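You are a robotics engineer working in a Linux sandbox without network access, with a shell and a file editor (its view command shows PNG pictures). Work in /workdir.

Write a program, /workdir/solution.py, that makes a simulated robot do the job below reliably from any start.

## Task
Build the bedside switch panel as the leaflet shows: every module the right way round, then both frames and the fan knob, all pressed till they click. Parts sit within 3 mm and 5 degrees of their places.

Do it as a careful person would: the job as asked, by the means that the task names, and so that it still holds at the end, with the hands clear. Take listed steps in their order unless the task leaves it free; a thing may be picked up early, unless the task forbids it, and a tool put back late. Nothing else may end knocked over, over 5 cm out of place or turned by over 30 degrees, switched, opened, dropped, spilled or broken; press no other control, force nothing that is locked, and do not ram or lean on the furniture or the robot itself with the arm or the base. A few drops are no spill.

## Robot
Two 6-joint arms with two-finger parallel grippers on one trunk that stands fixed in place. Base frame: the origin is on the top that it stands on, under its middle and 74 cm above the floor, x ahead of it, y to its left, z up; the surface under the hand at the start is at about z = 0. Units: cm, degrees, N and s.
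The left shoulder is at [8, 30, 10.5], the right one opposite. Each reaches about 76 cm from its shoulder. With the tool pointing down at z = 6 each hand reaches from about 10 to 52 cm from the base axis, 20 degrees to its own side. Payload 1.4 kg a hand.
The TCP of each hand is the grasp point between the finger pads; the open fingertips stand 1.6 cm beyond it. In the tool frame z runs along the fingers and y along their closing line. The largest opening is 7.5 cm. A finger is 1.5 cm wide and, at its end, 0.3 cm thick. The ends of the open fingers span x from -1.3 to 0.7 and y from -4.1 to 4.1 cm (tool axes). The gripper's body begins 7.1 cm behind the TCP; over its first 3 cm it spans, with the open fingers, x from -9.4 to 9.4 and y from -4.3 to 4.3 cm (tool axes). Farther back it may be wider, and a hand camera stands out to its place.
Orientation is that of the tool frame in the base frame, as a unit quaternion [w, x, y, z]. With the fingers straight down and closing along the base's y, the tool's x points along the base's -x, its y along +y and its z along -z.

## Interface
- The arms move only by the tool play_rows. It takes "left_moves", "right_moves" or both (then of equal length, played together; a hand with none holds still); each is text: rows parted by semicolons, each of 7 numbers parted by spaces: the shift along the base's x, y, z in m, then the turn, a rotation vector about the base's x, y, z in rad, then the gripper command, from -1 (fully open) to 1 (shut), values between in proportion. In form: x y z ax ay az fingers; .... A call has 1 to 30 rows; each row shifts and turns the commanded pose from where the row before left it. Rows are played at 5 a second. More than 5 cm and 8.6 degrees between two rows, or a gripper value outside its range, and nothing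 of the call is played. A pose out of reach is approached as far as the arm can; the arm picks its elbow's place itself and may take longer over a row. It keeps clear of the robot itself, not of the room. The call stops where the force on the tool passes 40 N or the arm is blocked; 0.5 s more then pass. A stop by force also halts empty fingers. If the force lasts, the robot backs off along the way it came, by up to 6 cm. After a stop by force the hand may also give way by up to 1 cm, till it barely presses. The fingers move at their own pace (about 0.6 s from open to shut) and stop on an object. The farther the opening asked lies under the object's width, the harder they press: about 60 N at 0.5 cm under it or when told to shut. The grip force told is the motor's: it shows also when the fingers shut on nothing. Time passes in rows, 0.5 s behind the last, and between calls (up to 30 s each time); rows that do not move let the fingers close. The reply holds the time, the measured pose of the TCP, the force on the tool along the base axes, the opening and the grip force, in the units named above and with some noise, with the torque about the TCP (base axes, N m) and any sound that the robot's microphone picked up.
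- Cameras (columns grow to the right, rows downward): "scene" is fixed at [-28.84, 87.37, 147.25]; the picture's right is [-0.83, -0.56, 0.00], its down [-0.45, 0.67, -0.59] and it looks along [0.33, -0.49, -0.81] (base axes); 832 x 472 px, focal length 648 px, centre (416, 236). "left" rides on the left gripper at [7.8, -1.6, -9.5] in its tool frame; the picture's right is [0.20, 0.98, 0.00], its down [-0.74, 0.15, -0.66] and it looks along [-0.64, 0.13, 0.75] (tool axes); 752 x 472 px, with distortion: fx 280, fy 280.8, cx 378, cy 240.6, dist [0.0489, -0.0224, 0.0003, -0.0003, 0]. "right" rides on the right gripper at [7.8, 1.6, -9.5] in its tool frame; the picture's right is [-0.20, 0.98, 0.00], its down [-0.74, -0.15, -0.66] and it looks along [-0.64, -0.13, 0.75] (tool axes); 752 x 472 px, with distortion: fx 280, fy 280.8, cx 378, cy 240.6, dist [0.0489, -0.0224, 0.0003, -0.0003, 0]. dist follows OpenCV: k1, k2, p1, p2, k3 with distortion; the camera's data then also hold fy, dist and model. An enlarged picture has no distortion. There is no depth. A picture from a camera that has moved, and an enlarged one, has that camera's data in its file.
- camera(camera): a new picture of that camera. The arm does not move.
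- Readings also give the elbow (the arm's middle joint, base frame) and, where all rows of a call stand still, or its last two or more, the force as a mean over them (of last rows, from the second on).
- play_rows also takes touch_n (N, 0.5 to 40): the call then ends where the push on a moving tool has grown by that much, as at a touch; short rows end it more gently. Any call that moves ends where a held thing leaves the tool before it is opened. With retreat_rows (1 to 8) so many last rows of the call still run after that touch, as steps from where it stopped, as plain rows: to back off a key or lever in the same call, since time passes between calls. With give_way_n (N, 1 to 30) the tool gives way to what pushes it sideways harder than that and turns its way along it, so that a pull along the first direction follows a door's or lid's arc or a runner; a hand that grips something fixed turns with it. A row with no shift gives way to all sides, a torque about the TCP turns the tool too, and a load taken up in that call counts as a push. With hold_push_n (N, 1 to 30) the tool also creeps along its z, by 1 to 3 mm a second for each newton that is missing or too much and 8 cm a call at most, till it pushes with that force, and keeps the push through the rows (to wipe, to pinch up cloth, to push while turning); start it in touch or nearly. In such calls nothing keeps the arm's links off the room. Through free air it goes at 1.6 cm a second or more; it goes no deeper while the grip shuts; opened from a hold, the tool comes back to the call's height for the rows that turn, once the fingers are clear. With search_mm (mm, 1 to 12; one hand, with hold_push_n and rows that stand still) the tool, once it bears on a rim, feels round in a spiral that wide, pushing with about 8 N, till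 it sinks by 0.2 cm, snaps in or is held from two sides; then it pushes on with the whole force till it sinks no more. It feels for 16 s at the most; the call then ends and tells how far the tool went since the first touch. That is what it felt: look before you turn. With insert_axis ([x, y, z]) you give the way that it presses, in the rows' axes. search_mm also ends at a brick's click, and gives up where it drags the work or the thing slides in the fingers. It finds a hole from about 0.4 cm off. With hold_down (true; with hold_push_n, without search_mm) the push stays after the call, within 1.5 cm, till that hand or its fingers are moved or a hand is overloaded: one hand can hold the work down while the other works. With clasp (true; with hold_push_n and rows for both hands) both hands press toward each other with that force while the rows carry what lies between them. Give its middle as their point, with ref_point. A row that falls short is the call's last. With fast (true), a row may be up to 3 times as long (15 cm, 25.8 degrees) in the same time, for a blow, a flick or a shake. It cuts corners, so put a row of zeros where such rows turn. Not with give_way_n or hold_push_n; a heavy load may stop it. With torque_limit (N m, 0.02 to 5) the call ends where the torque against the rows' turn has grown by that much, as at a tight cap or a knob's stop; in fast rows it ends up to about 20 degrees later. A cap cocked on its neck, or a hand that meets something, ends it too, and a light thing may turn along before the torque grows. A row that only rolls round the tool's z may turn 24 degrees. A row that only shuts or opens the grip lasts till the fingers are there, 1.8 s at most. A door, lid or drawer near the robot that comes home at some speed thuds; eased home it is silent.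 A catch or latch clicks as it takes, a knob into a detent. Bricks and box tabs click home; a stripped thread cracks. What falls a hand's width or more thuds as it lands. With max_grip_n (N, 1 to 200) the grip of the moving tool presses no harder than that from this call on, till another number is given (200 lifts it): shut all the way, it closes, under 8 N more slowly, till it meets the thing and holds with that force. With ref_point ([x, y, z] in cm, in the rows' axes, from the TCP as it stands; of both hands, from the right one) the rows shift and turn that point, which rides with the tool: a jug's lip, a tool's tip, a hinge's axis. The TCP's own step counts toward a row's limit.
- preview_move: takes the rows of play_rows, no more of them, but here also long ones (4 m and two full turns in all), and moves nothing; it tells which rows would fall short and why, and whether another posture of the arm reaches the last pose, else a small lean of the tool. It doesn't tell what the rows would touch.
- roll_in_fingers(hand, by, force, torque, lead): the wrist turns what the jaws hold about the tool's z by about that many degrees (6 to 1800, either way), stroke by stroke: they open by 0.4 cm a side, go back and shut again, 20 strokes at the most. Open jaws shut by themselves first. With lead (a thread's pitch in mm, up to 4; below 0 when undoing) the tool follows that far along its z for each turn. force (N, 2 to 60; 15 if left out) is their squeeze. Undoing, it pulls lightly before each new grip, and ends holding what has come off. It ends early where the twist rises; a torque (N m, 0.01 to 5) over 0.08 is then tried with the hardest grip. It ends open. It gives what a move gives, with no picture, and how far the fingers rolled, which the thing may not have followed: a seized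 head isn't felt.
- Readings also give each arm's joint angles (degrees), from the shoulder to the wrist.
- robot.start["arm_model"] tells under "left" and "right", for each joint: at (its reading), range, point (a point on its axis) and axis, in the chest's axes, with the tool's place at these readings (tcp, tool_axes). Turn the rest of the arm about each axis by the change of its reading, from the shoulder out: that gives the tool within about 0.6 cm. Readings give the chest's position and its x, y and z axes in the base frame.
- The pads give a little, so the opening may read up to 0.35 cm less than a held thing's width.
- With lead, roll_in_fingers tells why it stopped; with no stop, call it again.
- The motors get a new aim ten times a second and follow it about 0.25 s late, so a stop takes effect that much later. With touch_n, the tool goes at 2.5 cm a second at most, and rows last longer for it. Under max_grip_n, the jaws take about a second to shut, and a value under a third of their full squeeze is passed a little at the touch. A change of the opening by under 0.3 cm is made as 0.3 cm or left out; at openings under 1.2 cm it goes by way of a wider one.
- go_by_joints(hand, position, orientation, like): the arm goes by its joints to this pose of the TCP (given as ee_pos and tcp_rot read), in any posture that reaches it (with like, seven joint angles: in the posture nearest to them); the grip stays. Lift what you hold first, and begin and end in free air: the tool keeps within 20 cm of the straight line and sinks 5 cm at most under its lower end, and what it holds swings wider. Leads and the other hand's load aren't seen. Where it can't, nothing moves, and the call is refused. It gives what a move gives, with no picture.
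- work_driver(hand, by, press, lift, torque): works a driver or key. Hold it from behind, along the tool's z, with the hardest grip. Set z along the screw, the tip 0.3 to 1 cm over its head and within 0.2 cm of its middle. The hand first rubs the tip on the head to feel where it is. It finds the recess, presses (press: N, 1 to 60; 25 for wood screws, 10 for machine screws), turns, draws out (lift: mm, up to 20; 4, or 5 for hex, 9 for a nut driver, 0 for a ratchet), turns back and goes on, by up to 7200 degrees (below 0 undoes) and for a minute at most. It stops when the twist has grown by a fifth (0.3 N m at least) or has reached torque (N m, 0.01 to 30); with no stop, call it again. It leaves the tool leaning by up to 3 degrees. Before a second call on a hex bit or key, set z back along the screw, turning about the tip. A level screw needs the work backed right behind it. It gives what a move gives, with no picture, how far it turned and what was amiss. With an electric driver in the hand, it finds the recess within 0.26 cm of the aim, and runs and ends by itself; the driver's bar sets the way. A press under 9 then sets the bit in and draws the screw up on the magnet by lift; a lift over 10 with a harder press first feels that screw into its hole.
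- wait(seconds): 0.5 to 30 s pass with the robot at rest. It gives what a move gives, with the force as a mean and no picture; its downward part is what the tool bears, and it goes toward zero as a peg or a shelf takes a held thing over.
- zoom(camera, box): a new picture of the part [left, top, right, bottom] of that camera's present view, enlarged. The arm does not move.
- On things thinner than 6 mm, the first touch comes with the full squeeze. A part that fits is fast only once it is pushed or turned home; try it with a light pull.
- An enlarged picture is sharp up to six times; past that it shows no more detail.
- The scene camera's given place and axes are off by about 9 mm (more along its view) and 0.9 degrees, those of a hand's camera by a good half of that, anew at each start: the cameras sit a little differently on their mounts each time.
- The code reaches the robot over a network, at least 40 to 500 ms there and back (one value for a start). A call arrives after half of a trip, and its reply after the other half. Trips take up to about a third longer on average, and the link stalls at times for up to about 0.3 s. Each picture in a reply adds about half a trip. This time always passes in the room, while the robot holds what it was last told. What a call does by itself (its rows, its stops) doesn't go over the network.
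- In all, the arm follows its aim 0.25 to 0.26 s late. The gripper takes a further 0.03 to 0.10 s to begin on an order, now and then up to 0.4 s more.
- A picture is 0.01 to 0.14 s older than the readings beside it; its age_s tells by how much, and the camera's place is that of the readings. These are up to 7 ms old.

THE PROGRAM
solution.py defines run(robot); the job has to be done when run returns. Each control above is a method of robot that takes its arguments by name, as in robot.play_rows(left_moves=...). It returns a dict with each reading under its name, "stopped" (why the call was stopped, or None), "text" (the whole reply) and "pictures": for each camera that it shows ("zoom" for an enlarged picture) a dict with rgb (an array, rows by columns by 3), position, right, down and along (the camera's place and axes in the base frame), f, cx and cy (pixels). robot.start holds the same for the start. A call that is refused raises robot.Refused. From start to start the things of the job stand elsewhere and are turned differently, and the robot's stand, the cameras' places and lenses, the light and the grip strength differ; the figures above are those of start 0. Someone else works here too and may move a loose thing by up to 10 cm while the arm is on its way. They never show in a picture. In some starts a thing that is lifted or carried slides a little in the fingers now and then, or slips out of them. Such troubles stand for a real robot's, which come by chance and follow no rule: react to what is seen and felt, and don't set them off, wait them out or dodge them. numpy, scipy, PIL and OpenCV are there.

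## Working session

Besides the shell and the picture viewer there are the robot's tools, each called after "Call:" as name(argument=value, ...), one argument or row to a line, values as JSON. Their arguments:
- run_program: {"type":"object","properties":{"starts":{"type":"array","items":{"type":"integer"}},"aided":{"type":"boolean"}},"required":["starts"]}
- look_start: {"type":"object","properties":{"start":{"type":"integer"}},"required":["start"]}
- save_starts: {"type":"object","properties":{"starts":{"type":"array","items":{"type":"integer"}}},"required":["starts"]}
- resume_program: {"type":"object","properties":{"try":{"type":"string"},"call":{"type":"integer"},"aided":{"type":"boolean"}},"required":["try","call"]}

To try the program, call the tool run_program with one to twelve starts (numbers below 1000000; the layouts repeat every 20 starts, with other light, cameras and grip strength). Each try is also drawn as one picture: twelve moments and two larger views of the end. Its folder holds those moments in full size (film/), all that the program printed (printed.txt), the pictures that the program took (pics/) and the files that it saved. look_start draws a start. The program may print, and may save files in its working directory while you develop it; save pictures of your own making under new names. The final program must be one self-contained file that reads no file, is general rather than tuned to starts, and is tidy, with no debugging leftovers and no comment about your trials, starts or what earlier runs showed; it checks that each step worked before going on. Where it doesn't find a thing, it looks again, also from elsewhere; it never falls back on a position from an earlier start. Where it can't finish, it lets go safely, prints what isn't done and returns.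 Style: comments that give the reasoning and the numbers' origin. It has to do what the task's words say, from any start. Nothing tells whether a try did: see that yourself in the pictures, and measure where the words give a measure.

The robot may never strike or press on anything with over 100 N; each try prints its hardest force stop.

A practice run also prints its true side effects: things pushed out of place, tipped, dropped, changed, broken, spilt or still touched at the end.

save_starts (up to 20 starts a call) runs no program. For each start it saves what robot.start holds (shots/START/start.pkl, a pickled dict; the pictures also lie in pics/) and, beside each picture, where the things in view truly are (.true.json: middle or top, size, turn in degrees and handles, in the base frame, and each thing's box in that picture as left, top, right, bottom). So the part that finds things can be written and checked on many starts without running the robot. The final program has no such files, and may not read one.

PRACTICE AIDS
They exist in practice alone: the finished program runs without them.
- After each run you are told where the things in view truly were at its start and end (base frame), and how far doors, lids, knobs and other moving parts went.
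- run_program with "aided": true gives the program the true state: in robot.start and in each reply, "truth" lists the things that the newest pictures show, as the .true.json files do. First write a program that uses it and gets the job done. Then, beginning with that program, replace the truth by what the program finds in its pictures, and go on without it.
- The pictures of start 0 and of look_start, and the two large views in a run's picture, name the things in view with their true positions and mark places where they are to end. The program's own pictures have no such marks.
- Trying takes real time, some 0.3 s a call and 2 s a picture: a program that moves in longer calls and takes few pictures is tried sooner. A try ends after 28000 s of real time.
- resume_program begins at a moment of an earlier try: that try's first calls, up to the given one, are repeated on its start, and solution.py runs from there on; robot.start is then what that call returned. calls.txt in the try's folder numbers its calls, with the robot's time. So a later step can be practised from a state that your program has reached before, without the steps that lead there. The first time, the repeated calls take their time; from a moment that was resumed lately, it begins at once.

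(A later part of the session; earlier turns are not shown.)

```bash
cd /workdir; cat dev/hooks.py dev/rec.py; grep -n "frame\|DROP\|TRUTH" runs/021_start26/dev.txt | cut -c1-230 | head -70
```

```text
def _note(self, what, *a):
    R = self.link.robot
    if what in ("again", "hand", "panel"):
        view, kind, found, before, *more = a
        print("  #%d %s %.2f %d" % (R.n, what, found.score, found.count), gap(before, found.T), *[np.array(m) for m in more])
        LOG[-1].setdefault("things", []).append((kind, found.T)); LOG[-1]["view"] = view.T
        LOG[-1].setdefault("before", []).append(before); LOG[-1]["fitted"] = len(self.fitted)
    elif what == "off":
        print("  off", a[0])
    elif what == "pressed":
        print("  pressed #%d" % R.n, a[0][:3], a[1].hand[0], "lean %.0f" % np.degrees(np.arccos(-a[2][2, 2]) * np.sign(-a[2][2, 0])), "F", np.array(a[1].reading("wrist_force")), "snaps", self.link.snaps, self.link.pops)
    elif what == "step":
        kind, part, step = a
        ln = lambda T: round(np.degrees(np.arctan2(-T[2, 0], -T[2, 2])))
        if step is None: print("STEP", kind, "none"); return
        print("STEP #%d t%.0f" % (R.n, self.link.reading["time"]), kind, "(%s)" % part.kind, step.arm.hand, "IN" if step.last else "via", ln(part.T @ step.grasp), ln(step.place @ step.grasp), "w%.1f" % step.width, "sure" if part.sure else "?", part.middle, step.place[:3, 3], "c%.1f" % step.cost, flush=True)
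        STATES[R.n] = dump_state(self)
Job.note = _note
STATES = {}
def dump_state(job):
    return dict(cal={h: (a.calibration.start, a.calibration.told_seat, a.calibration.finger_seat, a.calibration.errors.copy(), (a.calibration.white, a.calibration.blur), a.grip, a.width) for h, a in job.arms.items()},
                working=job.working and job.working.hand, panel=job.panel.T, boards={h: b.T for h, b in job.boards.items()},
                parts=[(p.kind, p.T, p.sure) for p in job.parts], done=len(job.fitted))
def load_state(job, S):
    for h, a in job.arms.items():
        start, told, seat, errors, white, a.grip, a.width = S["cal"][h]
        c = a.calibration = Calibration(h, start, told); c.finger_seat, (c.white, c.blur) = seat, white; c.set_errors(errors)
    job.working = job.arms.get(S["working"])
    job.fitted = [(KINDS[k].shape, s) for k, s in SEATS[:S["done"]]]; job.open_seats = SEATS[S["done"]:]
    job.panel = Thing(panel_shape(job.fitted), S["panel"], "panel"); job.boards = {h: Thing(BOARD, T, "board") for h, T in S["boards"].items()}
    job.parts = []
    for k, T, sure in S["parts"]:
        p = Thing(KINDS[k].shape, T, k); p.sure = sure; job.parts.append(p)
_add = Job.add_parts
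def _add_parts(self, views, hands):
    t0 = time.process_time(); _add(self, views, hands)
    print("SURVEY #%d" % self.link.robot.n, list(hands), len(self.spots), "%.0fs" % (time.process_time() - t0), "panel", self.panel.T[:2, 3], round(heading(self.panel.T[:3, 0]), 1), "missing", self.missing())
    print("   ", " ".join("%s%.2f(%.0f,%.0f,t%.0f)" % (p.kind[:2], getattr(p, "merit", 0), *p.middle[:2], np.degrees(np.arccos(min(1, p.T[2, 2])))) for p in self.parts))
    pics = [e for e in LOG if e["name"] == "camera" and e["kw"]["camera"] != "scene"][-len(views):]
    for e, v in zip(pics, views): e["view"] = v.T; e["tag"] = "survey"; e["things"] = [(p.kind, p.T) for p in self.parts] + [("panel", self.panel.T)]; e["fitted"] = len(self.fitted)
Job.add_parts = _add_parts
_cal = calibrate
def calibrate(c, v):
    r = _cal(c, v)
    m, ag = getattr(calibrate, "info", ([], []))
    print("CALIB", r is not None, len(m), [ag.count(h) for h in SIDE], np.sort(m)[::-1][:4])
    return r
_run = run
def run(robot):
    R = Rec(robot)
    try:
        _run(R)
    except Exception:
        traceback.print_exc(file=_out); _print("CRASH")
    print("CPU %.0f real %.0f" % (time.process_time(), time.time() - T0))
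    pickle.dump(dict(log=LOG, start=R.start, states=STATES), open("log.pkl", "wb"))


# ---- dev only
import pickle, time, traceback, os
np.set_printoptions(precision=2, suppress=True, linewidth=200)
LOG = []; T0 = time.time(); LIMIT = 80 * 60
_out = open("dev.txt", "w", buffering=1); _print = print
def print(*a, **k): _print(*a, file=_out)
def _light(r):
    r = {k: v for k, v in r.items() if k != "text" or "heard" in r}
    if r.get("pictures"): r["pictures"] = {c: {k: v for k, v in p.items() if k != "rgb"} for c, p in r["pictures"].items()}
    return r
class Rec:
    def __init__(self, robot):
        self._r, self.start, self.n, self.truth, self.tag = robot, robot.start, 0, robot.start.get("truth"), ""
        self.Refused = robot.Refused
        self.last = robot.start
        self.loud = False
    def __getattr__(self, name):
        f = getattr(self._r, name)
        def call(**kw):
            if time.time() - T0 > LIMIT: raise TimeoutError('dev limit')
            r = f(**kw); self.n += 1
            if r.get("truth"): self.truth = r["truth"]
            if "left_ee_pos" in r: self.last = r
            opts = " ".join("%s=%s" % (k[:5], v if not k.endswith("moves") else v.count(";") + 1) for k, v in kw.items() if k != "insert_axis")
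            LOG.append(dict(n=self.n, name=name, kw=kw, tag=self.tag, reply=_light(r), read=_light(self.last)))
            if name not in ("camera", "zoom"):
                h = "left" if "left_moves" in kw or kw.get("hand") == "left" else "right"
                extra = {k: v for k, v in r.items() if k not in self.start and k not in ("text", "stopped", "truth") and not k.startswith(("stop", "left joints", "right joints", "left_mean", "right_mean"))}
                if self.loud or r["stopped"] or extra:
                    print("    #%d t%.0f" % (self.n, r["time"]), opts, "p", r[h + "_ee_pos"], "F", r[h + "_wrist_force"], "w", r[h + "_grip_width"], r[h + "_grip_force"], (r["stopped"] or "").replace("stopped in ", "").replace(" hand", "")[:60], " ".join("%s: %s" % (k[-20:], str(v)[:70]) for k, v in extra.items()))
            return r
        return call
130:DROP #309 socket f 0.76 [27.45 -0.5  11.63]
133:    TRUTH socket [(([27.6, -1.2,  6.2]), -97.0)] FOUND []
137:    TRUTH socket [(([27.6, -1.2,  6.2]), -97.0)] FOUND []
141:    TRUTH socket [(([27.6, -1.2,  6.2]), -97.0)] FOUND [(([27.71, -1.26,  6.4 ]), (0.68), 24)]
152:STEP #443 t838 frame (frame) left IN 4 5 w5.8 ? [43.6  23.62  1.94] [31.98 -1.28  4.97] c0.8
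154:DROP #451 frame f 0.53 [39.13  8.19  8.44]
157:    TRUTH frame [(([44.7,  7.5,  1. ]), -86.0), (([ 43.6, -26.2,   2.1]), -92.0)] FOUND [(([ 43.68, -26.19,   2.01]), (0.58), 0), (([44.15,  8.2 ,  1.81]), (0.52), 2)]
158:STEP #472 t881 frame (frame) left IN 10 10 w5.8 ? [44.15  8.2   1.81] [32.14 -1.24  4.97] c0.8
160:STEP #474 t890 frame (frame) left IN 7 10 w5.8 ? [44.1   9.2   2.42] [32.14 -1.24  4.97] c0.9
164:    TRUTH frame [(([44.7,  7.5,  1. ]), -86.0), (([ 43.6, -26.2,   2.1]), -92.0)] FOUND [(([44.04,  8.29,  1.94]), (0.49), 3), (([ 43.65, -26.16,   2.03]), (0.58), 0)]
165:STEP #517 t947 frame (frame) left IN 5 5 w5.8 ? [44.04  8.29  1.94] [32.15 -1.33  4.97] c0.9
167:STEP #520 t966 frame (frame) left IN 12 15 w5.8 ? [44.42  8.74  0.9 ] [32.15 -1.33  4.97] c1.1
182:STEP #559 t1048 frame (frame) right IN 5 5 w5.8 ? [31.91 -1.64  5.1 ] [31.91 -1.64  4.97] c0.6
198:STEP #599 t1110 frame (frame) right IN 5 5 w5.8 ? [32.01 -1.31  5.1 ] [32.01 -1.31  4.97] c0.7
211:STEP #635 t1164 frame (frame) right IN 5 5 w5.8 ? [31.96 -1.27  5.1 ] [31.96 -1.27  4.97] c0.7
224:Not fitted: frame, frame, knob
```

```bash
cd /workdir; ls runs/021_start26 runs/021_start26/film; cat tmp/endstate.py; export OMP_NUM_THREADS=1; python3 tmp/endstate.py 021_start26
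```

```text
runs/021_start26:
calls.txt
dev.txt
film
film.png
log.pkl
pics
printed.txt
solution.py

runs/021_start26/film:
00_0s.png
01_37s.png
02_98s.png
03_144s.png
04_201s.png
05_287s.png
06_400s.png
07_551s.png
08_771s.png
09_902s.png
10_1070s.png
11_1221s.png
import pickle,sys,numpy as np
def state(run,n=None):
    D=pickle.load(open(f'/workdir/runs/{run}/log.pkl','rb'))
    best={}
    es=[e for e in D['log'] if e['reply'].get('truth') and (n is None or e['n']<=n)]
    T=es[-1]['reply']['truth']
    P=[t for t in T if 'panel' in t['name']][0];a=np.radians(P['yaw']);R=np.array([[np.cos(a),np.sin(a)],[-np.sin(a),np.cos(a)]])
    out=[]
    for t in T:
        uv=R@(np.array(t['centre'][:2])-P['centre'][:2])
        if abs(uv).max()<9 and t is not P: out.append((round(uv[1]/4.3),uv[0],'%s(%.1f,%.1f,%.1f,y%d,t%d)'%(t['name'][:3]+t['name'][4:5],*uv,t['centre'][2],(t['yaw']-P['yaw']+90)%360-90,t['tilt'])))
    print(run,n,P['centre'],P['yaw'])
    for row in (1,-1,0): 
        s=' '.join(o[2] for o in sorted(out) if o[0]==row)
        if s: print('  ',s)
for a in sys.argv[1:]:
    run,*n=a.split(':');state(run,int(n[0]) if n else None)
021_start26 None [27.8, -0.9, 2.1] -97.0
   lam (-5.6,4.3,3.7,y0,t0) lam (-3.3,4.3,3.7,y0,t0) fanr(0.1,4.3,4.2,y0,t0) covr(0.1,4.2,4.5,y0,t180) pria(3.4,4.3,3.7,y0,t0) lam (5.6,4.3,3.7,y0,t0)
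   chag(-5.5,-4.3,3.7,y0,t0) seri(-3.3,-4.3,3.7,y0,t0) blak(-1.1,-4.3,3.7,y0,t0) lam (1.1,-4.3,3.7,y0,t0) soce(4.5,-4.3,3.7,y0,t0)
```

```bash
cd /workdir; tail -22 runs/021_start35/dev.txt | cut -c1-260; cat tmp/raw.py | head -30; cat tmp/edit1.py | head -12
```

```text
  off [-0.09  0.    2.86  0.42  0.41  0.54]
  off [-0.05  0.11  2.66  0.19  0.17 -0.02]
  off [-0.    0.    2.46 -0.05 -0.08 -0.18]
    #126 t228 right=5 hold_=10 searc=4 p [29.54, -7.21, 6.86] F [0.8, 0.7, 0.1] w 4.41 51.7 row 5 (right): it sank and bears again, or is held from two  ince the first touch: [0.0, -0.01, -0.63]
  off [ 0.03 -0.06  0.69  0.11  0.25 -0.02]
  #129 panel 0.85 183 [-0.02  0.02  0.07 -0.29  0.52 -0.12] [0.57 0.54]
    #132 t236 right=6 p [29.68, -6.87, 6.86] F [1.1, 2.0, 16.2] w 0.0 39.7  heard: snap
  pressed #132 [-0.14  0.02 -0.04] r lean 5 F [ 1.1  2.  16.2] snaps 2 0
STEP #133 t237 lamp (lamp) right via -1 -1 w4.5 ? [ 30.35 -33.01   2.09] [ 27.   -30.19   1.93] c6.5
  #135 again 0.75 89 [ 0.21 -0.    0.16  0.11 -0.45 -0.11]
DROP #140 lamp f 0.61 [ 27.13 -29.27   6.71]
SURVEY #161 ['right'] 7 41s panel [ 25.05 -10.18] -92.5 missing []
    fr0.56(39,14,t1) so0.71(29,13,t2) ch0.66(21,21,t0) bl0.56(28,5,t87) pr0.65(24,15,t86) la0.57(26,21,t87) fr0.55(39,-36,t0) la0.63(26,-27,t87) se0.50(20,-35,t86) la0.41(22,-46,t86) kn0.54(19,-26,t0)
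    TRUTH lamp [(([25.7, 20.8,  1.8]), 28.0), (([ 25.8, -27.1,   1.8]), 123.0), (([ 22.4, -45.6,   1.8]), -48.0)] FOUND [(([25.83, 20.94,  1.84]), (0.57), 87), (([ 25.95, -27.27,   1.87]), (0.63), 87), (([ 22.42, -45.98,   1.7 ]), (0.41), 86)]
STEP #161 t274 lamp (lamp) right via 41 -45 w4.5 ? [ 22.42 -45.98   1.7 ] [ 23.8  -42.     4.01] c4.3
  #163 again 0.84 80 [ 0.27 -0.16  0.36  0.57 -0.04  0.74]
    #164 t307 right=1 p [22.04, -44.12, 6.69] F [-0.4, 0.0, 0.2] w 5.62 0.1  s far as the arm can: row 1 (row 1: the arm would meet the robot's body; short by 1.3 cm and
    #165 t308 right=9 touch=10 p [21.93, -44.11, 6.52] F [-0.4, -0.3, 0.5] w 5.62 0.1  s far as the arm can: row 2 (row 2: the arm would meet the robot's body; short by 0.5 cm and
    #166 t309 right=9 touch=10 p [21.92, -44.11, 6.52] F [0.4, 0.2, -0.1] w 5.62 0.0  s far as the arm can: row 1 (row 1: the arm would meet the robot's body; short by 0.5 cm and
A call was refused: row 1 steps farther than a row can; nothing moved
Not fitted: lamp, privacy, lamp, blank, service, charger, lamp, socket, frame, frame, knob
CPU 168 real 943
import pickle,sys,numpy as np
np.set_printoptions(precision=2, suppress=True, linewidth=200)
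D=pickle.load(open(f'/workdir/runs/{sys.argv[1]}/log.pkl','rb'))
rng=[tuple(map(int,a.split('-'))) for a in sys.argv[2:]]
for e in D['log']:
    if any(a<=e['n']<=b for a,b in rng):
        kw=e['kw'];r=e['reply']
        if e['name']!='play_rows': print(e['n'],e['name']);continue
        h='left' if 'left_moves' in kw else 'right'
        rows=np.array([list(map(float,x.split())) for x in kw[h+'_moves'].split(';')])
        print(e['n'],'t%.1f'%r['time'],h[0],len(rows),rows[:,:3].sum(0)*100,np.degrees(rows[:,3:6].sum(0)),'T' if 'touch_n' in kw else 'S' if 'search_mm' in kw else '-','p',np.array(r[h+'_ee_pos']),'F',np.array(r[h+'_wrist_force']),'M',np.array(r[h+'_moment']),r[h+'_grip_width'],(r['stopped'] or '')[11:45],r.get('heard',''))
import re
def sub(f, a, b, n=1):
    p='/workdir/src/'+f; s=open(p).read()
    assert s.count(a)==n, (f, a[:60], s.count(a))
    open(p,'w').write(s.replace(a,b))
P1,P2,P3,P4,P5,P6,P7,P8='p1_geometry.py p2_models.py p3_vision.py p4_calib.py p5_parts.py p6_motion.py p7_plan.py p8_job.py'.split()
if __name__=='__main__':
  sub(P1,'import itertools\n','''"""Builds the bedside switch panel.

A module fits its slot with under a millimetre of play, while the arms' readings are some degrees off.
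So both hands first look round and calibrate themselves on the panel and the boards, by fitting the
things' shapes to the edges in their pictures. The same pictures tell where each part lies, and how.
```

```bash
cd /workdir; cat src/p1*; cat src/p2*
```

```text
"""Builds the bedside switch panel.

A module fits its slot with under a millimetre of play, while the arms' readings are some degrees off.
So both hands first look round and calibrate themselves on the panel and the boards, by fitting the
things' shapes to the edges in their pictures. The same pictures tell where each part lies, and how.

The parts are then fitted in the leaflet's order. Each is looked at closely and taken up, put down and
taken anew if it has to be stood up, turned or handed over, and guided into its seat by one picture that
shows both it and the panel. There it is let go and pressed with the fingertips till its latch is heard.
Whenever something is not where it was, or has left the fingers, the hands look round again.
"""

import itertools
from collections import Counter

import cv2
import numpy as np
from scipy import fft, ndimage
from scipy.optimize import least_squares, milp
from scipy.spatial.transform import Rotation

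cv2.setNumThreads(1)

# ---------------------------------------------------------------- poses
# A pose is a 4 x 4 matrix, in cm. Most helpers also take stacks of poses.

X, Y, Z = range(3)
UP = np.array([0.0, 0.0, 1.0])


def spin(axis, degrees):
    """The turn about one coordinate axis."""
    angle = np.radians(degrees)
    i, j = (axis + 1) % 3, (axis + 2) % 3
    T = np.zeros(np.shape(angle) + (4, 4))
    T[..., axis, axis] = T[..., 3, 3] = 1
    T[..., i, i] = T[..., j, j] = np.cos(angle)
    T[..., j, i] = np.sin(angle)
    T[..., i, j] = -np.sin(angle)
    return T


def shift(x=0.0, y=0.0, z=0.0):
    T = np.zeros(np.broadcast(x, y, z).shape + (4, 4)) + np.eye(4)
    T[..., X, 3], T[..., Y, 3], T[..., Z, 3] = x, y, z
    return T


def pose(rotation, position):
    T = np.eye(4)
    T[:3, :3], T[:3, 3] = rotation, position
    return T


def inv(T):
    return np.linalg.inv(T)


def apply(T, points):
    """Points (n x 3) carried by a pose or by each of a stack of poses."""
    return points @ np.swapaxes(T[..., :3, :3], -1, -2) + T[..., None, :3, 3]


def nudge(x):
    """The pose that six numbers stand for: a shift in cm and a rotation vector in degrees."""
    return pose(Rotation.from_rotvec(x[3:], degrees=True).as_matrix(), x[:3])


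def gap(A, B):
    """The six numbers that lead from A to B, in A's axes."""
    D = inv(A) @ B
    return np.concatenate([D[..., :3, 3], Rotation.from_matrix(D[..., :3, :3]).as_rotvec(degrees=True)], -1)


def apart(A, B):
    """The distance (cm) and the angle (degrees) between two poses."""
    x = gap(A, B)
    return np.linalg.norm(x[..., :3], axis=-1), np.linalg.norm(x[..., 3:], axis=-1)


def wrap(degrees):
    return (degrees + 180.0) % 360.0 - 180.0


def heading(vector):
    return np.degrees(np.arctan2(vector[..., Y], vector[..., X]))


def tool_pose(position, yaw, lean=0.0):
    """Fingers down. At yaw 0 the camera is on the robot's side; a lean over 0 lowers the camera."""
    return shift(*position) @ spin(Z, yaw) @ spin(Y, 180.0 - lean)


# ---------------------------------------------------------------- the arms
# Link lengths and ranges are those of robot.start["arm_model"], with the joints counted from the
# posture in which the upper arm stands upright and the rest points ahead.

SIDE = {"left": 1.0, "right": -1.0}
SHOULDER, UPPER_ARM, FOREARM, WRIST, HAND = 2.0, 26.4, (24.5, 6.0), 7.4, (4.4, 0.0, 16.63)
LOWEST = np.array([-148.0, -88.0, -62.0, -88.0, -88.0, -118.0])  # the elbow kept 14 degrees bent
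HIGHEST = np.array([148.0, 118.0, 85.0, 88.0, 88.0, 118.0])
STIFFNESS = np.array([80.0, 80.0, 80.0, 10.0, 10.0, 10.0])  # N m a radian, measured by pressing on the panel


def arm_root(hand):
    return np.array([6.0, 30.0 * SIDE[hand], 10.5])


def links(hand, q):
    """The poses of shoulder, elbow, the two wrist joints and the tool at the joint angles q."""
    shoulder = shift(*arm_root(hand)) @ spin(Z, q[..., 0]) @ shift(SHOULDER) @ spin(Y, q[..., 1])
    elbow = shoulder @ shift(z=UPPER_ARM) @ spin(Y, q[..., 2])
    pitch = elbow @ shift(FOREARM[0], 0, FOREARM[1]) @ spin(Y, q[..., 3])
    roll = pitch @ shift(WRIST) @ spin(Z, q[..., 4]) @ spin(X, q[..., 5]) @ spin(Y, 90.0)
    return shoulder, elbow, pitch, roll, roll @ shift(*HAND)


def forward(hand, q):
    return links(hand, q)[-1]


def inverse(hand, T):
    """The joint angles for a tool pose, elbow up. Out of reach, the elbow comes out of its range."""
    wrist = T[..., :3, 3] - T[..., :3, :3] @ HAND - arm_root(hand)
    swing = heading(wrist)
    M = spin(Z, -swing) @ T @ spin(Y, -90.0)
    pitch = np.arctan2(-M[..., 2, 0], M[..., 0, 0])
    out = np.hypot(wrist[..., X], wrist[..., Y]) - SHOULDER - WRIST * np.cos(pitch)
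    up = wrist[..., Z] + WRIST * np.sin(pitch)
    reach, forearm = np.hypot(out, up), np.hypot(*FOREARM)

    def corner(a, b, opposite):
        return np.arccos(np.clip((a ** 2 + b ** 2 - opposite ** 2) / (2 * a * b), -1, 1))

    upper = np.arctan2(out, up) - corner(UPPER_ARM, reach, forearm)
    elbow = np.pi - corner(UPPER_ARM, forearm, reach) - np.arctan2(*FOREARM)
    rest = [upper, elbow, pitch - upper - elbow, np.arcsin(np.clip(M[..., 1, 0], -1, 1)),
            np.arctan2(-M[..., 1, 2], M[..., 1, 1])]
    return wrap(np.stack([swing, *np.degrees(rest)], -1))


def leeway(q):
    """How many degrees the joint nearest to its limit has left."""
    return np.minimum(q - LOWEST, HIGHEST - q).min(-1)


def give(hand, q, force):
    """How many degrees each joint's aim has to lie off for the tool to exert a force (N)."""
    moved = (forward(hand, q + 0.01 * np.eye(6)) - forward(hand, q))[:, :3, 3] / 100  # metres
    return np.degrees(moved @ force / np.radians(0.01) / STIFFNESS)


def weight_torques(hand, q):
    """The torque (N m) of the arm's weight about each joint, from rough link masses."""
    shoulder, elbow, pitch, roll, tool = links(hand, q)
    at = [T[..., :3, 3] for T in (shoulder, elbow, pitch, roll)]
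    masses = [(1.5, (at[0] + at[1]) / 2), (1.0, (at[1] + at[2]) / 2), (0.5, (at[2] + at[3]) / 2),
              (0.4, at[3]), (0.7, at[3] + roll[..., :3, :3] @ [0.5, 0.0, 8.0])]
    axes = [shoulder[..., :3, Y]] * 3 + [pitch[..., :3, Z], tool[..., :3, Z]]
    torques = [sum(0.0981 * kg * (np.cross(UP, centre - point) * axis).sum(-1) for kg, centre in masses[joint:])
               for joint, (point, axis) in enumerate(zip(at + at[3:], axes))]
    return np.stack([0 * torques[0], *torques], -1)


# ---------------------------------------------------------------- shapes of the things
# Sizes in cm, measured by fitting these shapes to close pictures. Every shape has its origin in
# the middle of its top face, z out of that face and y the way its mark has to point.

CAP_LENGTH, CAP_HEIGHT, BODY_LENGTH, MODULE_HEIGHT = 4.45, 1.06, 3.75, 3.21
FRAME_OUTER, FRAME_INNER, FRAME_HEIGHT = (15.6, 5.8), (13.47, 4.68), 0.93
KNOB_RADIUS, KNOB_HEIGHT, KNOB_CHAMFER = 1.4, 1.8, 0.15
PANEL_TOP, RIM, PITCH, ROW, WALL, SLOT_LENGTH = 4.0, 0.2, 2.225, 4.3, 0.24, 3.93
BOARD_TOP, REST_TOP, REST_AHEAD = 0.8, 1.6, 8.5
LYING, ON_END = 86.0, 81.0  # how far a module on its side or end is turned, its cap being wider than its body

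# The leaflet's steps 2 to 5, in their order. With the panel's arrow towards the reader: the kind,
# its place from left to right in pitches, its row (1 is the far one) and how many ways it takes.
# Within a step they are taken so that none has to go in between two others.
SLOTS = [("regulator", 0.0, 1, 2), ("lamp", -1.5, 1, 1), ("lamp", -2.5, 1, 1),
         ("privacy", 1.5, 1, 1), ("lamp", 2.5, 1, 1),
         ("blank", -0.5, -1, 1), ("service", -1.5, -1, 1), ("charger", -2.5, -1, 1),
         ("lamp", 0.5, -1, 1), ("socket", 2.0, -1, 2)]


class Shape:
    """Boxes (for hiding and for clearance) and edges (for fitting to pictures).

    An edge is its two ends and the outward normals of the two faces that meet in it. It shows where
    one of these faces does; a rounded edge shows only as an outline, where just one of them does.
    """

    def __init__(self, boxes, edges, spacing, rounded=()):
        self.boxes = np.array(boxes, float)
        self.edges = np.array(list(edges) + list(rounded), float)
        self.corners = np.array([corner for box in self.boxes for corner in itertools.product(*box.T)])
        self.middle = (self.corners.min(0) + self.corners.max(0)) / 2
        self.radius = np.linalg.norm(self.corners - self.middle, axis=1).max()
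        self.spacing = spacing
        run = self.edges[:, 1] - self.edges[:, 0]
        length = np.linalg.norm(run, axis=1)
        counts = np.maximum(1, np.round(length / spacing)).astype(int)
        index = np.repeat(np.arange(len(counts)), counts)
        part = np.concatenate([(np.arange(count) + 0.5) / count for count in counts])
        self.points = self.edges[index, 0] + part[:, None] * run[index]
        self.along = (run / length[:, None])[index]
        self.normals = self.edges[index, 2:]
        self.rounded = index >= len(edges)


def box(width, length, low, high, x=0.0, y=0.0):
    return [(x - width / 2, y - length / 2, low), (x + width / 2, y + length / 2, high)]


def box_edges(corners, inward=False):
    corners, axes, edges = np.array(corners), np.eye(3), []
    for k, a, b in itertools.product(range(3), (0, 1), (0, 1)):
        i, j = (k + 1) % 3, (k + 2) % 3
        ends = [end[k] * axes[k] + corners[a, i] * axes[i] + corners[b, j] * axes[j] for end in corners]
        normals = np.array([(2 * a - 1) * axes[i], (2 * b - 1) * axes[j]])
        edges.append([*ends, *(normals * [-1, -1, 1] if inward else normals)])
    return edges


def line_loop(points, z):
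    """The outline of something drawn on a face that looks up."""
    points = [(x, y, z) for x, y in points]
    return [[a, b, UP, UP] for a, b in zip(points, points[1:] + points[:1])]


def rectangle(width, length, z, x=0.0, y=0.0):
    return line_loop([(x + i * width / 2, y + j * length / 2) for i, j in ((-1, -1), (1, -1), (1, 1), (-1, 1))], z)


def top_and_sides(edges, z):
    """Leaves out the edges that lie at height z, where one box sits against another."""
    return [edge for edge in edges if not edge[0][Z] == edge[1][Z] == z]


def module_shape(width, body_width, shaft=0.0):
    cap, body = box(width, CAP_LENGTH, -CAP_HEIGHT, 0), box(body_width, BODY_LENGTH, -MODULE_HEIGHT, -CAP_HEIGHT)
    edges = box_edges(cap) + top_and_sides(box_edges(body), -CAP_HEIGHT)
    return Shape([cap, body] + [box(0.6, 0.6, 0, shaft)] * (shaft > 0), edges, 0.35)


def frame_shape():
    (width, length), (inner_width, inner_length) = FRAME_OUTER, FRAME_INNER
    bars = [box(width, (length - inner_length) / 2, -FRAME_HEIGHT, 0, y=side * (length + inner_length) / 4)
            for side in (-1, 1)]
    bars += [box((width - inner_width) / 2, length, -FRAME_HEIGHT, 0, x=side * (width + inner_width) / 4)
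             for side in (-1, 1)]
    edges = box_edges(box(width, length, -FRAME_HEIGHT, 0))
    edges += box_edges(box(inner_width, inner_length, -FRAME_HEIGHT, 0), inward=True)
    return Shape(bars, edges, 0.6)


def knob_shape():
    """A cylinder with a chamfer round its top."""
    ring = spin(Z, np.arange(24) * 15.0)[:, :3, X]
    rims, sides = [], []
    for before, here, after in zip(np.roll(ring, 1, 0), ring, np.roll(ring, -1, 0)):
        ends, out = np.array([here, after]), (here + after) / 2
        top = (KNOB_RADIUS - KNOB_CHAMFER) * ends
        shoulder, foot = (KNOB_RADIUS * ends - depth * UP for depth in (KNOB_CHAMFER, KNOB_HEIGHT))
        rims += [[*top, out + UP, UP], [*shoulder, out, out + UP], [*foot, out, -UP]]
        sides.append([shoulder[0], foot[0], before + here, here + after])
    slabs = [box(2 * KNOB_RADIUS * np.cos(a), 2 * KNOB_RADIUS * np.sin(a), -KNOB_HEIGHT, -KNOB_CHAMFER)
             for a in np.radians([20, 45, 70])]
    return Shape(slabs + [box(1.7, 1.7, -KNOB_HEIGHT, 0)], rims, 0.35, sides)


def panel_shape(fitted=()):
    """The panel with its arrow and slots, and with the parts (shape and seat) that are in it so far."""
    boxes = [box(20.0, 19.0, -PANEL_TOP, 0)]
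    edges = top_and_sides(box_edges(boxes[0]), -PANEL_TOP) + line_loop([(-1.15, -7.7), (0, -9.2), (1.15, -7.7)], 0)
    for _, u, v, ways in SLOTS:
        edges += rectangle(ways * PITCH - WALL, SLOT_LENGTH, RIM, u * PITCH, v * ROW)
    for shape, seat in fitted:
        boxes += list(shape.boxes + seat[:3, 3])
        edges += [edge + np.outer([1, 1, 0, 0], seat[:3, 3]) for edge in shape.edges if not edge[:2, Z].any()]
    return Shape(boxes, edges, 0.5)


def board_shape():
    """A board with the two rests of its frame; its y points away from the robot."""
    plate = box(22.0, 26.0, -BOARD_TOP, 0)
    rests = [box(0.8, 7.2, 0, REST_TOP - BOARD_TOP, x, REST_AHEAD) for x in (-4.5, 4.5)]
    return Shape([plate, *rests], box_edges(plate), 1.0)


SINGLE, SOCKET, REGULATOR = module_shape(2.12, 1.78), module_shape(4.36, 4.02), module_shape(4.36, 4.02, 1.1)
FRAME, KNOB, PANEL, BOARD = frame_shape(), knob_shape(), panel_shape(), board_shape()

# A finger's outline as its own camera sees it, traced in the pictures: up the outer front edge, over
# the tip and back along the inner rear edge. In the tool's axes, y counted from the finger's face.
FINGER_OUTLINE = np.array([(0.59, 2.35, -5.06), (0.59, 1.31, -2.56), (0.58, 0.73, -1.08), (0.58, 0.3, 1.45),
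                           (0.57, 0.01, 1.53), (-0.61, -0.03, 1.44), (-2.97, 0.08, -1.1), (-5.98, 0.38, -3.7)])
FINGER_ROOT = np.array([(x, y, z) for x in (0.7, -9.5) for y in (0.3, 2.5) for z in (-5.3, -7.0)])
TIP, FULL_OPENING = 1.55, 7.5


def both_fingers(points, opening):
    return [(points + [0, opening / 2, 0]) * [1, side, 1] for side in (1, -1)]


OPEN_FINGERS = Shape([box(0, 0, 0, 0)], [[a, b, (1, 0, -1), (1, 0, -1)]
                                         for line in both_fingers(FINGER_OUTLINE, FULL_OPENING)
                                         for a, b in zip(line, line[1:])], 0.25)
```

```bash
cd /workdir; cat src/p5*
```

```text
# ---------------------------------------------------------------- finding the parts

class Kind:
    """A kind of part: its shape, the colour of its cap and the marks on its face.

    A colour is three logarithms against the table's white: brightness, red over blue, and green
    over these two. A mark is x, y, width, length, and how much lighter it is than the face.
    """

    def __init__(self, shape, colour, marks=(), turns=(0, 180)):
        self.shape, self.colour, self.marks, self.turns = shape, np.array(colour), marks, turns


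# Colours and marks are measured in close pictures of the parts.
SWITCH_MARKS = [(0, 1.43, 1.25, 0.56, 1.0), (0, -0.9, 1.5, 0.55, 0.3)]
QUARTERS = (0, 90, 180, 270)
KINDS = {
    "lamp": Kind(SINGLE, (-1.9, 0.1, 0.05), SWITCH_MARKS),
    "privacy": Kind(SINGLE, (-1.1, 1.6, -0.45), SWITCH_MARKS),
    "service": Kind(SINGLE, (-1.0, -0.65, 0.9), SWITCH_MARKS),
    "charger": Kind(SINGLE, (-0.7, -1.35, 0.05), [(0, 1.44, 1.55, 0.7, -1.0), (0, 0.32, 1.55, 0.7, -1.0),
                                                  (0, -1.2, 1.2, 0.55, 0.4)]),
    "blank": Kind(SINGLE, (0.0, 0.0, 0.0)),
    "socket": Kind(SOCKET, (-0.08, 0.23, 0.07), [(0, 1.12, 0.7, 0.7, -1.0), (-1.06, -1.0, 0.53, 0.53, -1.0),
                                                 (1.06, -1.0, 0.53, 0.53, -1.0)], QUARTERS),
    "regulator": Kind(REGULATOR, (-0.5, -0.1, 0.0), [(0, 1.9, 2.65, 0.42, 1.0)], QUARTERS),
    "frame": Kind(FRAME, (-2.0, 0.3, 0.08)),
    "knob": Kind(KNOB, (0.0, 0.0, 0.0), turns=range(0, 360, 15)),
}
BODY_COLOUR = np.array([-0.85, -0.13, 0.0])


def lay(shape, turn):
    """The pose in which a shape, turned so, lies on the plane z = 0 with its middle over the origin."""
    return shift(*-apply(turn, shape.middle[None])[0, :2], -apply(turn, shape.corners)[:, Z].min()) @ turn


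def ways_to_lie(shape, fallen):
    """The turns in which a shape lies still, but for half turns about its own z."""
    if shape is FRAME:
        return [np.eye(4)]
    if shape is KNOB:
        return [np.eye(4)] + [spin(Y, 90)] * fallen
    on_side = [spin(Y, LYING)] * (fallen or shape is SINGLE)
    return [np.eye(4)] + on_side + [spin(X, ON_END), spin(Y, 180)] * fallen


def colour_on_top(thing, corners, views, others):
    """The colour of the face of one of a thing's boxes that looks up, or None if no view shows it."""
    axis = np.abs(thing.T[Z, :3]).argmax()
    ranges = [np.linspace(low + 0.25, high - 0.25, 5) for low, high in corners.T]
    ranges[axis] = corners[int(thing.T[Z, axis] > 0), axis]
    points = apply(thing.T, np.stack(np.meshgrid(*ranges), -1).reshape(-1, 3))
    samples = np.concatenate([(view.sample(view.project(points)) / view.white)[view.shows(points, [thing, *others])]
                              for view in views])
    if len(samples) < 8:
        return None
    red, green, blue = np.log(samples).T
    return np.median([(red + green + blue) / 3, red - blue, green - (red + blue) / 2], axis=1)


def colour_misfit(seen, colour):
    """How far a colour is from the expected one, in units of its spread.

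    A face in shadow is lit by the boards alone: up to a unit darker, and yellower with that.
    """
    if seen is None:
        return 0.0
    shade = np.clip(colour[0] - seen[0], 0, 1.2)
    spread = np.array([0.3, 0.1, 0.05]) + np.abs(colour) * [0.05, 0.2, 0.15] + 0.08 * (colour[0] < -1.5)
    return np.linalg.norm([*(seen - colour - shade * np.array([-1, 0.3, 0.08])) / spread, shade])


def read_hole(knob, views, others):
    """Turns a knob's pose over if the views show its hole, a dark spot, in its top, or show none in its foot."""
    ring = spin(Z, np.arange(8) * 45.0)[:, :3, X]
    evidence = 0.0
    for view, (z, outward) in itertools.product(views, ((0, 1), (-KNOB_HEIGHT, -1))):
        eye = apply(inv(knob.T), view.T[None, :3, 3])[0]
        points = apply(knob.T, np.r_[0.12 * ring, 0.75 * ring] + z * UP)
        detail = view.focal[0] * outward * (eye[Z] - z) / (eye @ eye)
        if detail > 4 and view.shows(points, [knob, *others]).all():
            middle, around = np.log(view.sample(view.project(points))).mean(-1).reshape(2, -1)
            evidence += outward * detail * np.clip(np.percentile(around, 20) - np.median(middle) - 0.2, -0.2, 0.2)
    if evidence > 0:
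        knob.T = knob.T @ shift(z=-KNOB_HEIGHT) @ spin(Y, 180)


def read_mark(part, views, others):
    """Turns a part's pose so that its mark points along y, and notes whether that is sure."""
    kind = KINDS[part.kind]
    if part.shape is KNOB:
        read_hole(part, views, others)
    if not kind.marks:
        return
    xs, ys = np.meshgrid(*(np.linspace(-half, half, int(20 * half)) for half in part.shape.boxes[0, 1, :2] - 0.1))
    face = np.stack([xs, ys, 0 * xs], -1)  # a point to the millimetre
    evidence = np.zeros(len(kind.turns))
    for view in views:
        eye = apply(inv(part.T), view.T[None, :3, 3])[0]
        detail = view.focal[0] * eye[Z] / (eye @ eye)  # pixels per cm on the face, where it is foreshortened most
        points = apply(part.T, face.reshape(-1, 3))
        shown = view.shows(points, [part, *others]).reshape(face.shape[:2]).astype(float)
        if detail < 3 or shown.mean() < 0.6:
            continue

        def local(values):
            """Without what changes slowly, as shadows do."""
            around = ndimage.gaussian_filter(values * shown, 5) / (ndimage.gaussian_filter(shown, 5) + 1e-6)
            return (values - around) * shown

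        seen = local(np.log(view.sample(view.project(points))).mean(-1).reshape(shown.shape))
        for k, turn in enumerate(kind.turns):
            x, y, _ = np.moveaxis(apply(spin(Z, -turn), face), -1, 0)
            marks = local(sum(light * ((abs(x - mx) < width / 2) & (abs(y - my) < length / 2))
                              for mx, my, width, length, light in kind.marks))
            likeness = (seen * marks).sum() / (np.linalg.norm(seen) * np.linalg.norm(marks) + 1e-6)
            evidence[k] += min(1, detail / 10) * likeness
    second, best = np.argsort(evidence)[-2:]
    lead = evidence[best] - evidence[second]
    if lead > (0.3 if part.sure else 0.05):
        part.T, part.sure = part.T @ spin(Z, kind.turns[best]), lead > 0.3


def leaflet_foot(things):
    """How far ahead the leaflet stands: just behind the boards."""
    return min(thing.middle[X] for thing in things if thing.shape is BOARD) + 14.5


def floor_at(points, bases):
    """The height of the table, or of the board or panel on it, under each point."""
    height = np.zeros(len(points))
    for base in bases:
        inside = (np.abs(apply(inv(base.T), points)[:, :2]) < base.shape.boxes[0, 1, :2]).all(1)
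        height = np.maximum(height, inside * base.T[Z, 3])
    return height


def refit(shape, T, views, others, bases, reaches, along, turn):
    """Fits a loose part that lies about at T: flat on its floor, or else leaning over that floor's edge."""
    points = apply(T, shape.points)
    floors = floor_at(points, bases)
    found = fit(shape, T, views, others, reaches, slack_of(T, along, 0.1, 0.4, turn))
    if np.ptp(floors) > 0:
        middle = points.mean(0)
        base = max(bases, key=lambda base: floor_at(points, [base]).mean())
        out = apply(inv(base.T), middle[None])[0, :2] / base.shape.boxes[0, 1, :2]
        axis = np.abs(out).argmax()
        edge = np.cross(UP, base.T[:3, axis] * np.sign(out[axis]))
        # A part of 2 to 3 cm on a step of 0.8 cm leans by up to some 35 degrees.
        for lean in (0, 10, 20, 30):
            leaning = shift(*middle) @ nudge(np.r_[0, 0, 0, lean * edge]) @ shift(*-middle) @ T
            points = apply(leaning, shape.points)
            leaning = shift(z=(floor_at(points, bases) - points[:, Z]).max()) @ leaning
            slack = slack_of(leaning, along + 0.2, 0.3, 6, turn + 3)
            other = fit(shape, leaning, views, others, (reaches[0], *reaches), slack)
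            if other.score > found.score + 0.03:
                found = other
    return found


def inside(points, thing):
    """Whether any of the points lies in a thing."""
    local = apply(inv(thing.T), points)
    return ((local > thing.shape.boxes[:, :1]) & (local < thing.shape.boxes[:, 1:])).all(-1).any()


def overlap(a, b):
    """Whether two things would lie in each other."""
    def core(thing):
        shape = thing.shape
        return apply(thing.T, shape.points + 0.2 * (shape is not FRAME) * (shape.middle - shape.points))

    distance = np.linalg.norm(a.middle - b.middle)
    return distance < a.shape.radius + b.shape.radius and (distance < 1.5 or inside(core(a), b) or inside(core(b), a))


def colour_misfits(thing, names, views, others):
    """How badly a thing's colours go with each of the named kinds."""
    cap, body, grey = *thing.shape.boxes[:2], 0.0
    if thing.shape not in (FRAME, KNOB) and thing.T[Z, Z] < 0.7:  # a module that shows its body
        grey = colour_misfit(colour_on_top(thing, body, views, others), BODY_COLOUR)
    seen = colour_on_top(thing, cap, views, others)
    return np.hypot([3.0 if seen is None else colour_misfit(seen, KINDS[name].colour) for name in names], grey)


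def agreement(thing, views, others):
    """How well a thing's edges show, each view being allowed the millimetre that it may be off."""
    slack = np.diag(np.square([0.1] * 3 + [0.5] * 3))
    fits = [fit(thing.shape, thing.T, [view], others, (0.25,), slack) for view in views]
    return sum(found.score * found.count for found in fits) / (sum(found.count for found in fits) + 20)


def lying_flat(shape, names, views, area, known, bases, fallen):
    """Poses in which a shape may lie on a floor; with `fallen` also as only a part that fell would lie."""
    floors = [REST_TOP] * (shape is FRAME) + [0, BOARD_TOP] * (fallen or shape is not FRAME) + [PANEL_TOP] * fallen
    for turn, floor in itertools.product(ways_to_lie(shape, fallen), floors):
        span = 360 if abs(turn[Z, Z]) < 0.5 else {SOCKET: 90, KNOB: 1}.get(shape, 180)
        yaws = np.arange(0, span, 15 / shape.radius)  # steps that move its corners by a quarter of a cm
        tries = 5 + 2 * len(names)
        for T in search(shape, shift(z=floor) @ lay(shape, turn), views, area, yaws, 0.15, 120):
            thing = Thing(shape, T)
            close = near(views, thing.middle, 36)
            if (tries and close and floor in (REST_TOP, *floor_at(apply(T, shape.corners), bases))
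                    and not any(overlap(thing, other) for other in known if other.shape is not BOARD or shape is FRAME)
                    and colour_misfits(thing, names, close, known).min() < 7):
                tries -= 1
                yield refit(shape, T, close, known, bases, (0.5, 0.3, 0.2), 0.3, 4).T


def tumbled(shape, views, spots, known, bases):
    """Poses in which a shape may lie anyhow at one of the spots: leaning, on other parts or in a slot."""
    # Steps that move a corner by about half a cm; a frame is too long to come to stand on its end.
    steps = {FRAME: ((0, 180, 4), (-84, 91, 12), (-16, 17, 8)), KNOB: ((0, 360, 15), (0, 1), (0, 91, 15))}
    steps = steps.get(shape, ((0, 360, 15), (-75, 91, 15), (0, 181, 15)))
    yaws, rolls, pitches = np.meshgrid(*(np.arange(*step) for step in steps))
    turns = (spin(Z, yaws) @ spin(X, rolls) @ spin(Y, pitches)).reshape(-1, 4, 4)
    for spot in spots:
        for floor in np.unique(floor_at(spot + np.mgrid[-2:3:4, -2:3:4, 0:1].reshape(3, -1).T, bases[:1])):
            centre = np.array([*spot[:2], floor + 1.9])
            around = centre + np.mgrid[-3:4:3, -3:4:3, 0:1].reshape(3, -1).T
            close = sorted(near(views, centre, 36), key=lambda view: np.linalg.norm(view.T[:3, 3] - centre)
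                           / (view.shows(around, bases).mean() + 0.01))
            for T in search_turns(shape, turns, close[:4], centre, 10) if len(close) > 1 else ():
                for reaches, slack in (((0.7, 0.5), (0.4, 0.4, 8, 8)), ((0.5, 0.3, 0.2), (0.3, 0.3, 5, 5))):
                    T = fit(shape, T, close[:5], known, reaches, slack_of(T, *slack)).T
                # Only a module's foot can be sunk in something, and only in the panel.
                cap, corners = apply(T, shape.boxes[:1].mean(1)), apply(T, shape.corners)
                sunk = max(floor_at(corners, bases[1:]) - corners[:, Z])
                if sunk < 0.4 and not any(inside(cap, other) for other in known):
                    yield T


def find_parts(views, hands, wanted, known, bases, refuted, spots):
    """Finds as many as it can of the wanted kinds of part on these hands' sides, clear of the known things.

    Near the spots a part may have tumbled. A find counts for less each time that a close look has
    refuted one like it.
    """
    def rated(shape, T, names, known, fallen):
        thing = Thing(shape, T)
        close = near(views, thing.middle, 36)
        score = agreement(thing, close, known)
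        for name, misfit in zip(names, colour_misfits(thing, names, close, known) if score > 0.3 else ()):
            part = Thing(KINDS[name].shape, T, name)
            doubts = sum(other.kind == name and np.linalg.norm(other.middle - part.middle) < 0.7
                         and other.T[:3, Z] @ T[:3, Z] > 0.95 for other in refuted)
            part.merit = score - 0.04 * misfit - 0.12 * doubts - 0.05 * fallen
            if part.merit > 0.25:
                read_mark(part, close, known)
                part.merit += 0.08 * part.sure
                yield part

    # The arms take things up to 54 cm to the side.
    areas = [np.sort([(2, -4 * SIDE[hand]), (leaflet_foot(bases) - 1, 54 * SIDE[hand])], axis=0) for hand in hands]
    options, sure = [], []
    for fallen in (False, True):
        lacking = list((Counter(wanted) - Counter(part.kind for part in sure)).elements())
        for shape in (FRAME, SOCKET, SINGLE, KNOB):
            names = [name for name in lacking if np.array_equal(KINDS[name].shape.boxes[0], shape.boxes[0])]
            if names:
                others = known + sure
                poses = [T for area in areas for T in lying_flat(shape, names, views, area, others, bases, fallen)]
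                poses += tumbled(shape, views, spots if fallen else (), others, bases)
                options += [part for T in poses for part in rated(shape, T, sorted(set(names)), others, fallen)]
        # Parts reach 0.4 to 0.8; grain, shadows and other things' edges about 0.25.
        parts = best_set([part for part in options if part.merit > 0.32], wanted)
        sure = [part for part in parts if part.merit > 0.45]
    return parts


def best_set(options, wanted):
    """The choice of finds with the most merit in all, none in another and no more of a kind than wanted."""
    if not options:
        return []
    limits = [([part.kind == kind for part in options], wanted.count(kind)) for kind in set(wanted)]
    limits += [([part in pair for part in options], 1) for pair in itertools.combinations(options, 2) if overlap(*pair)]
    members, most = zip(*limits)
    chosen = milp([0.25 - part.merit for part in options], integrality=1, bounds=(0, 1),
                  constraints=(np.array(members, float), 0, np.array(most))).x
    return [part for part, share in zip(options, chosen) if share > 0.5]
```

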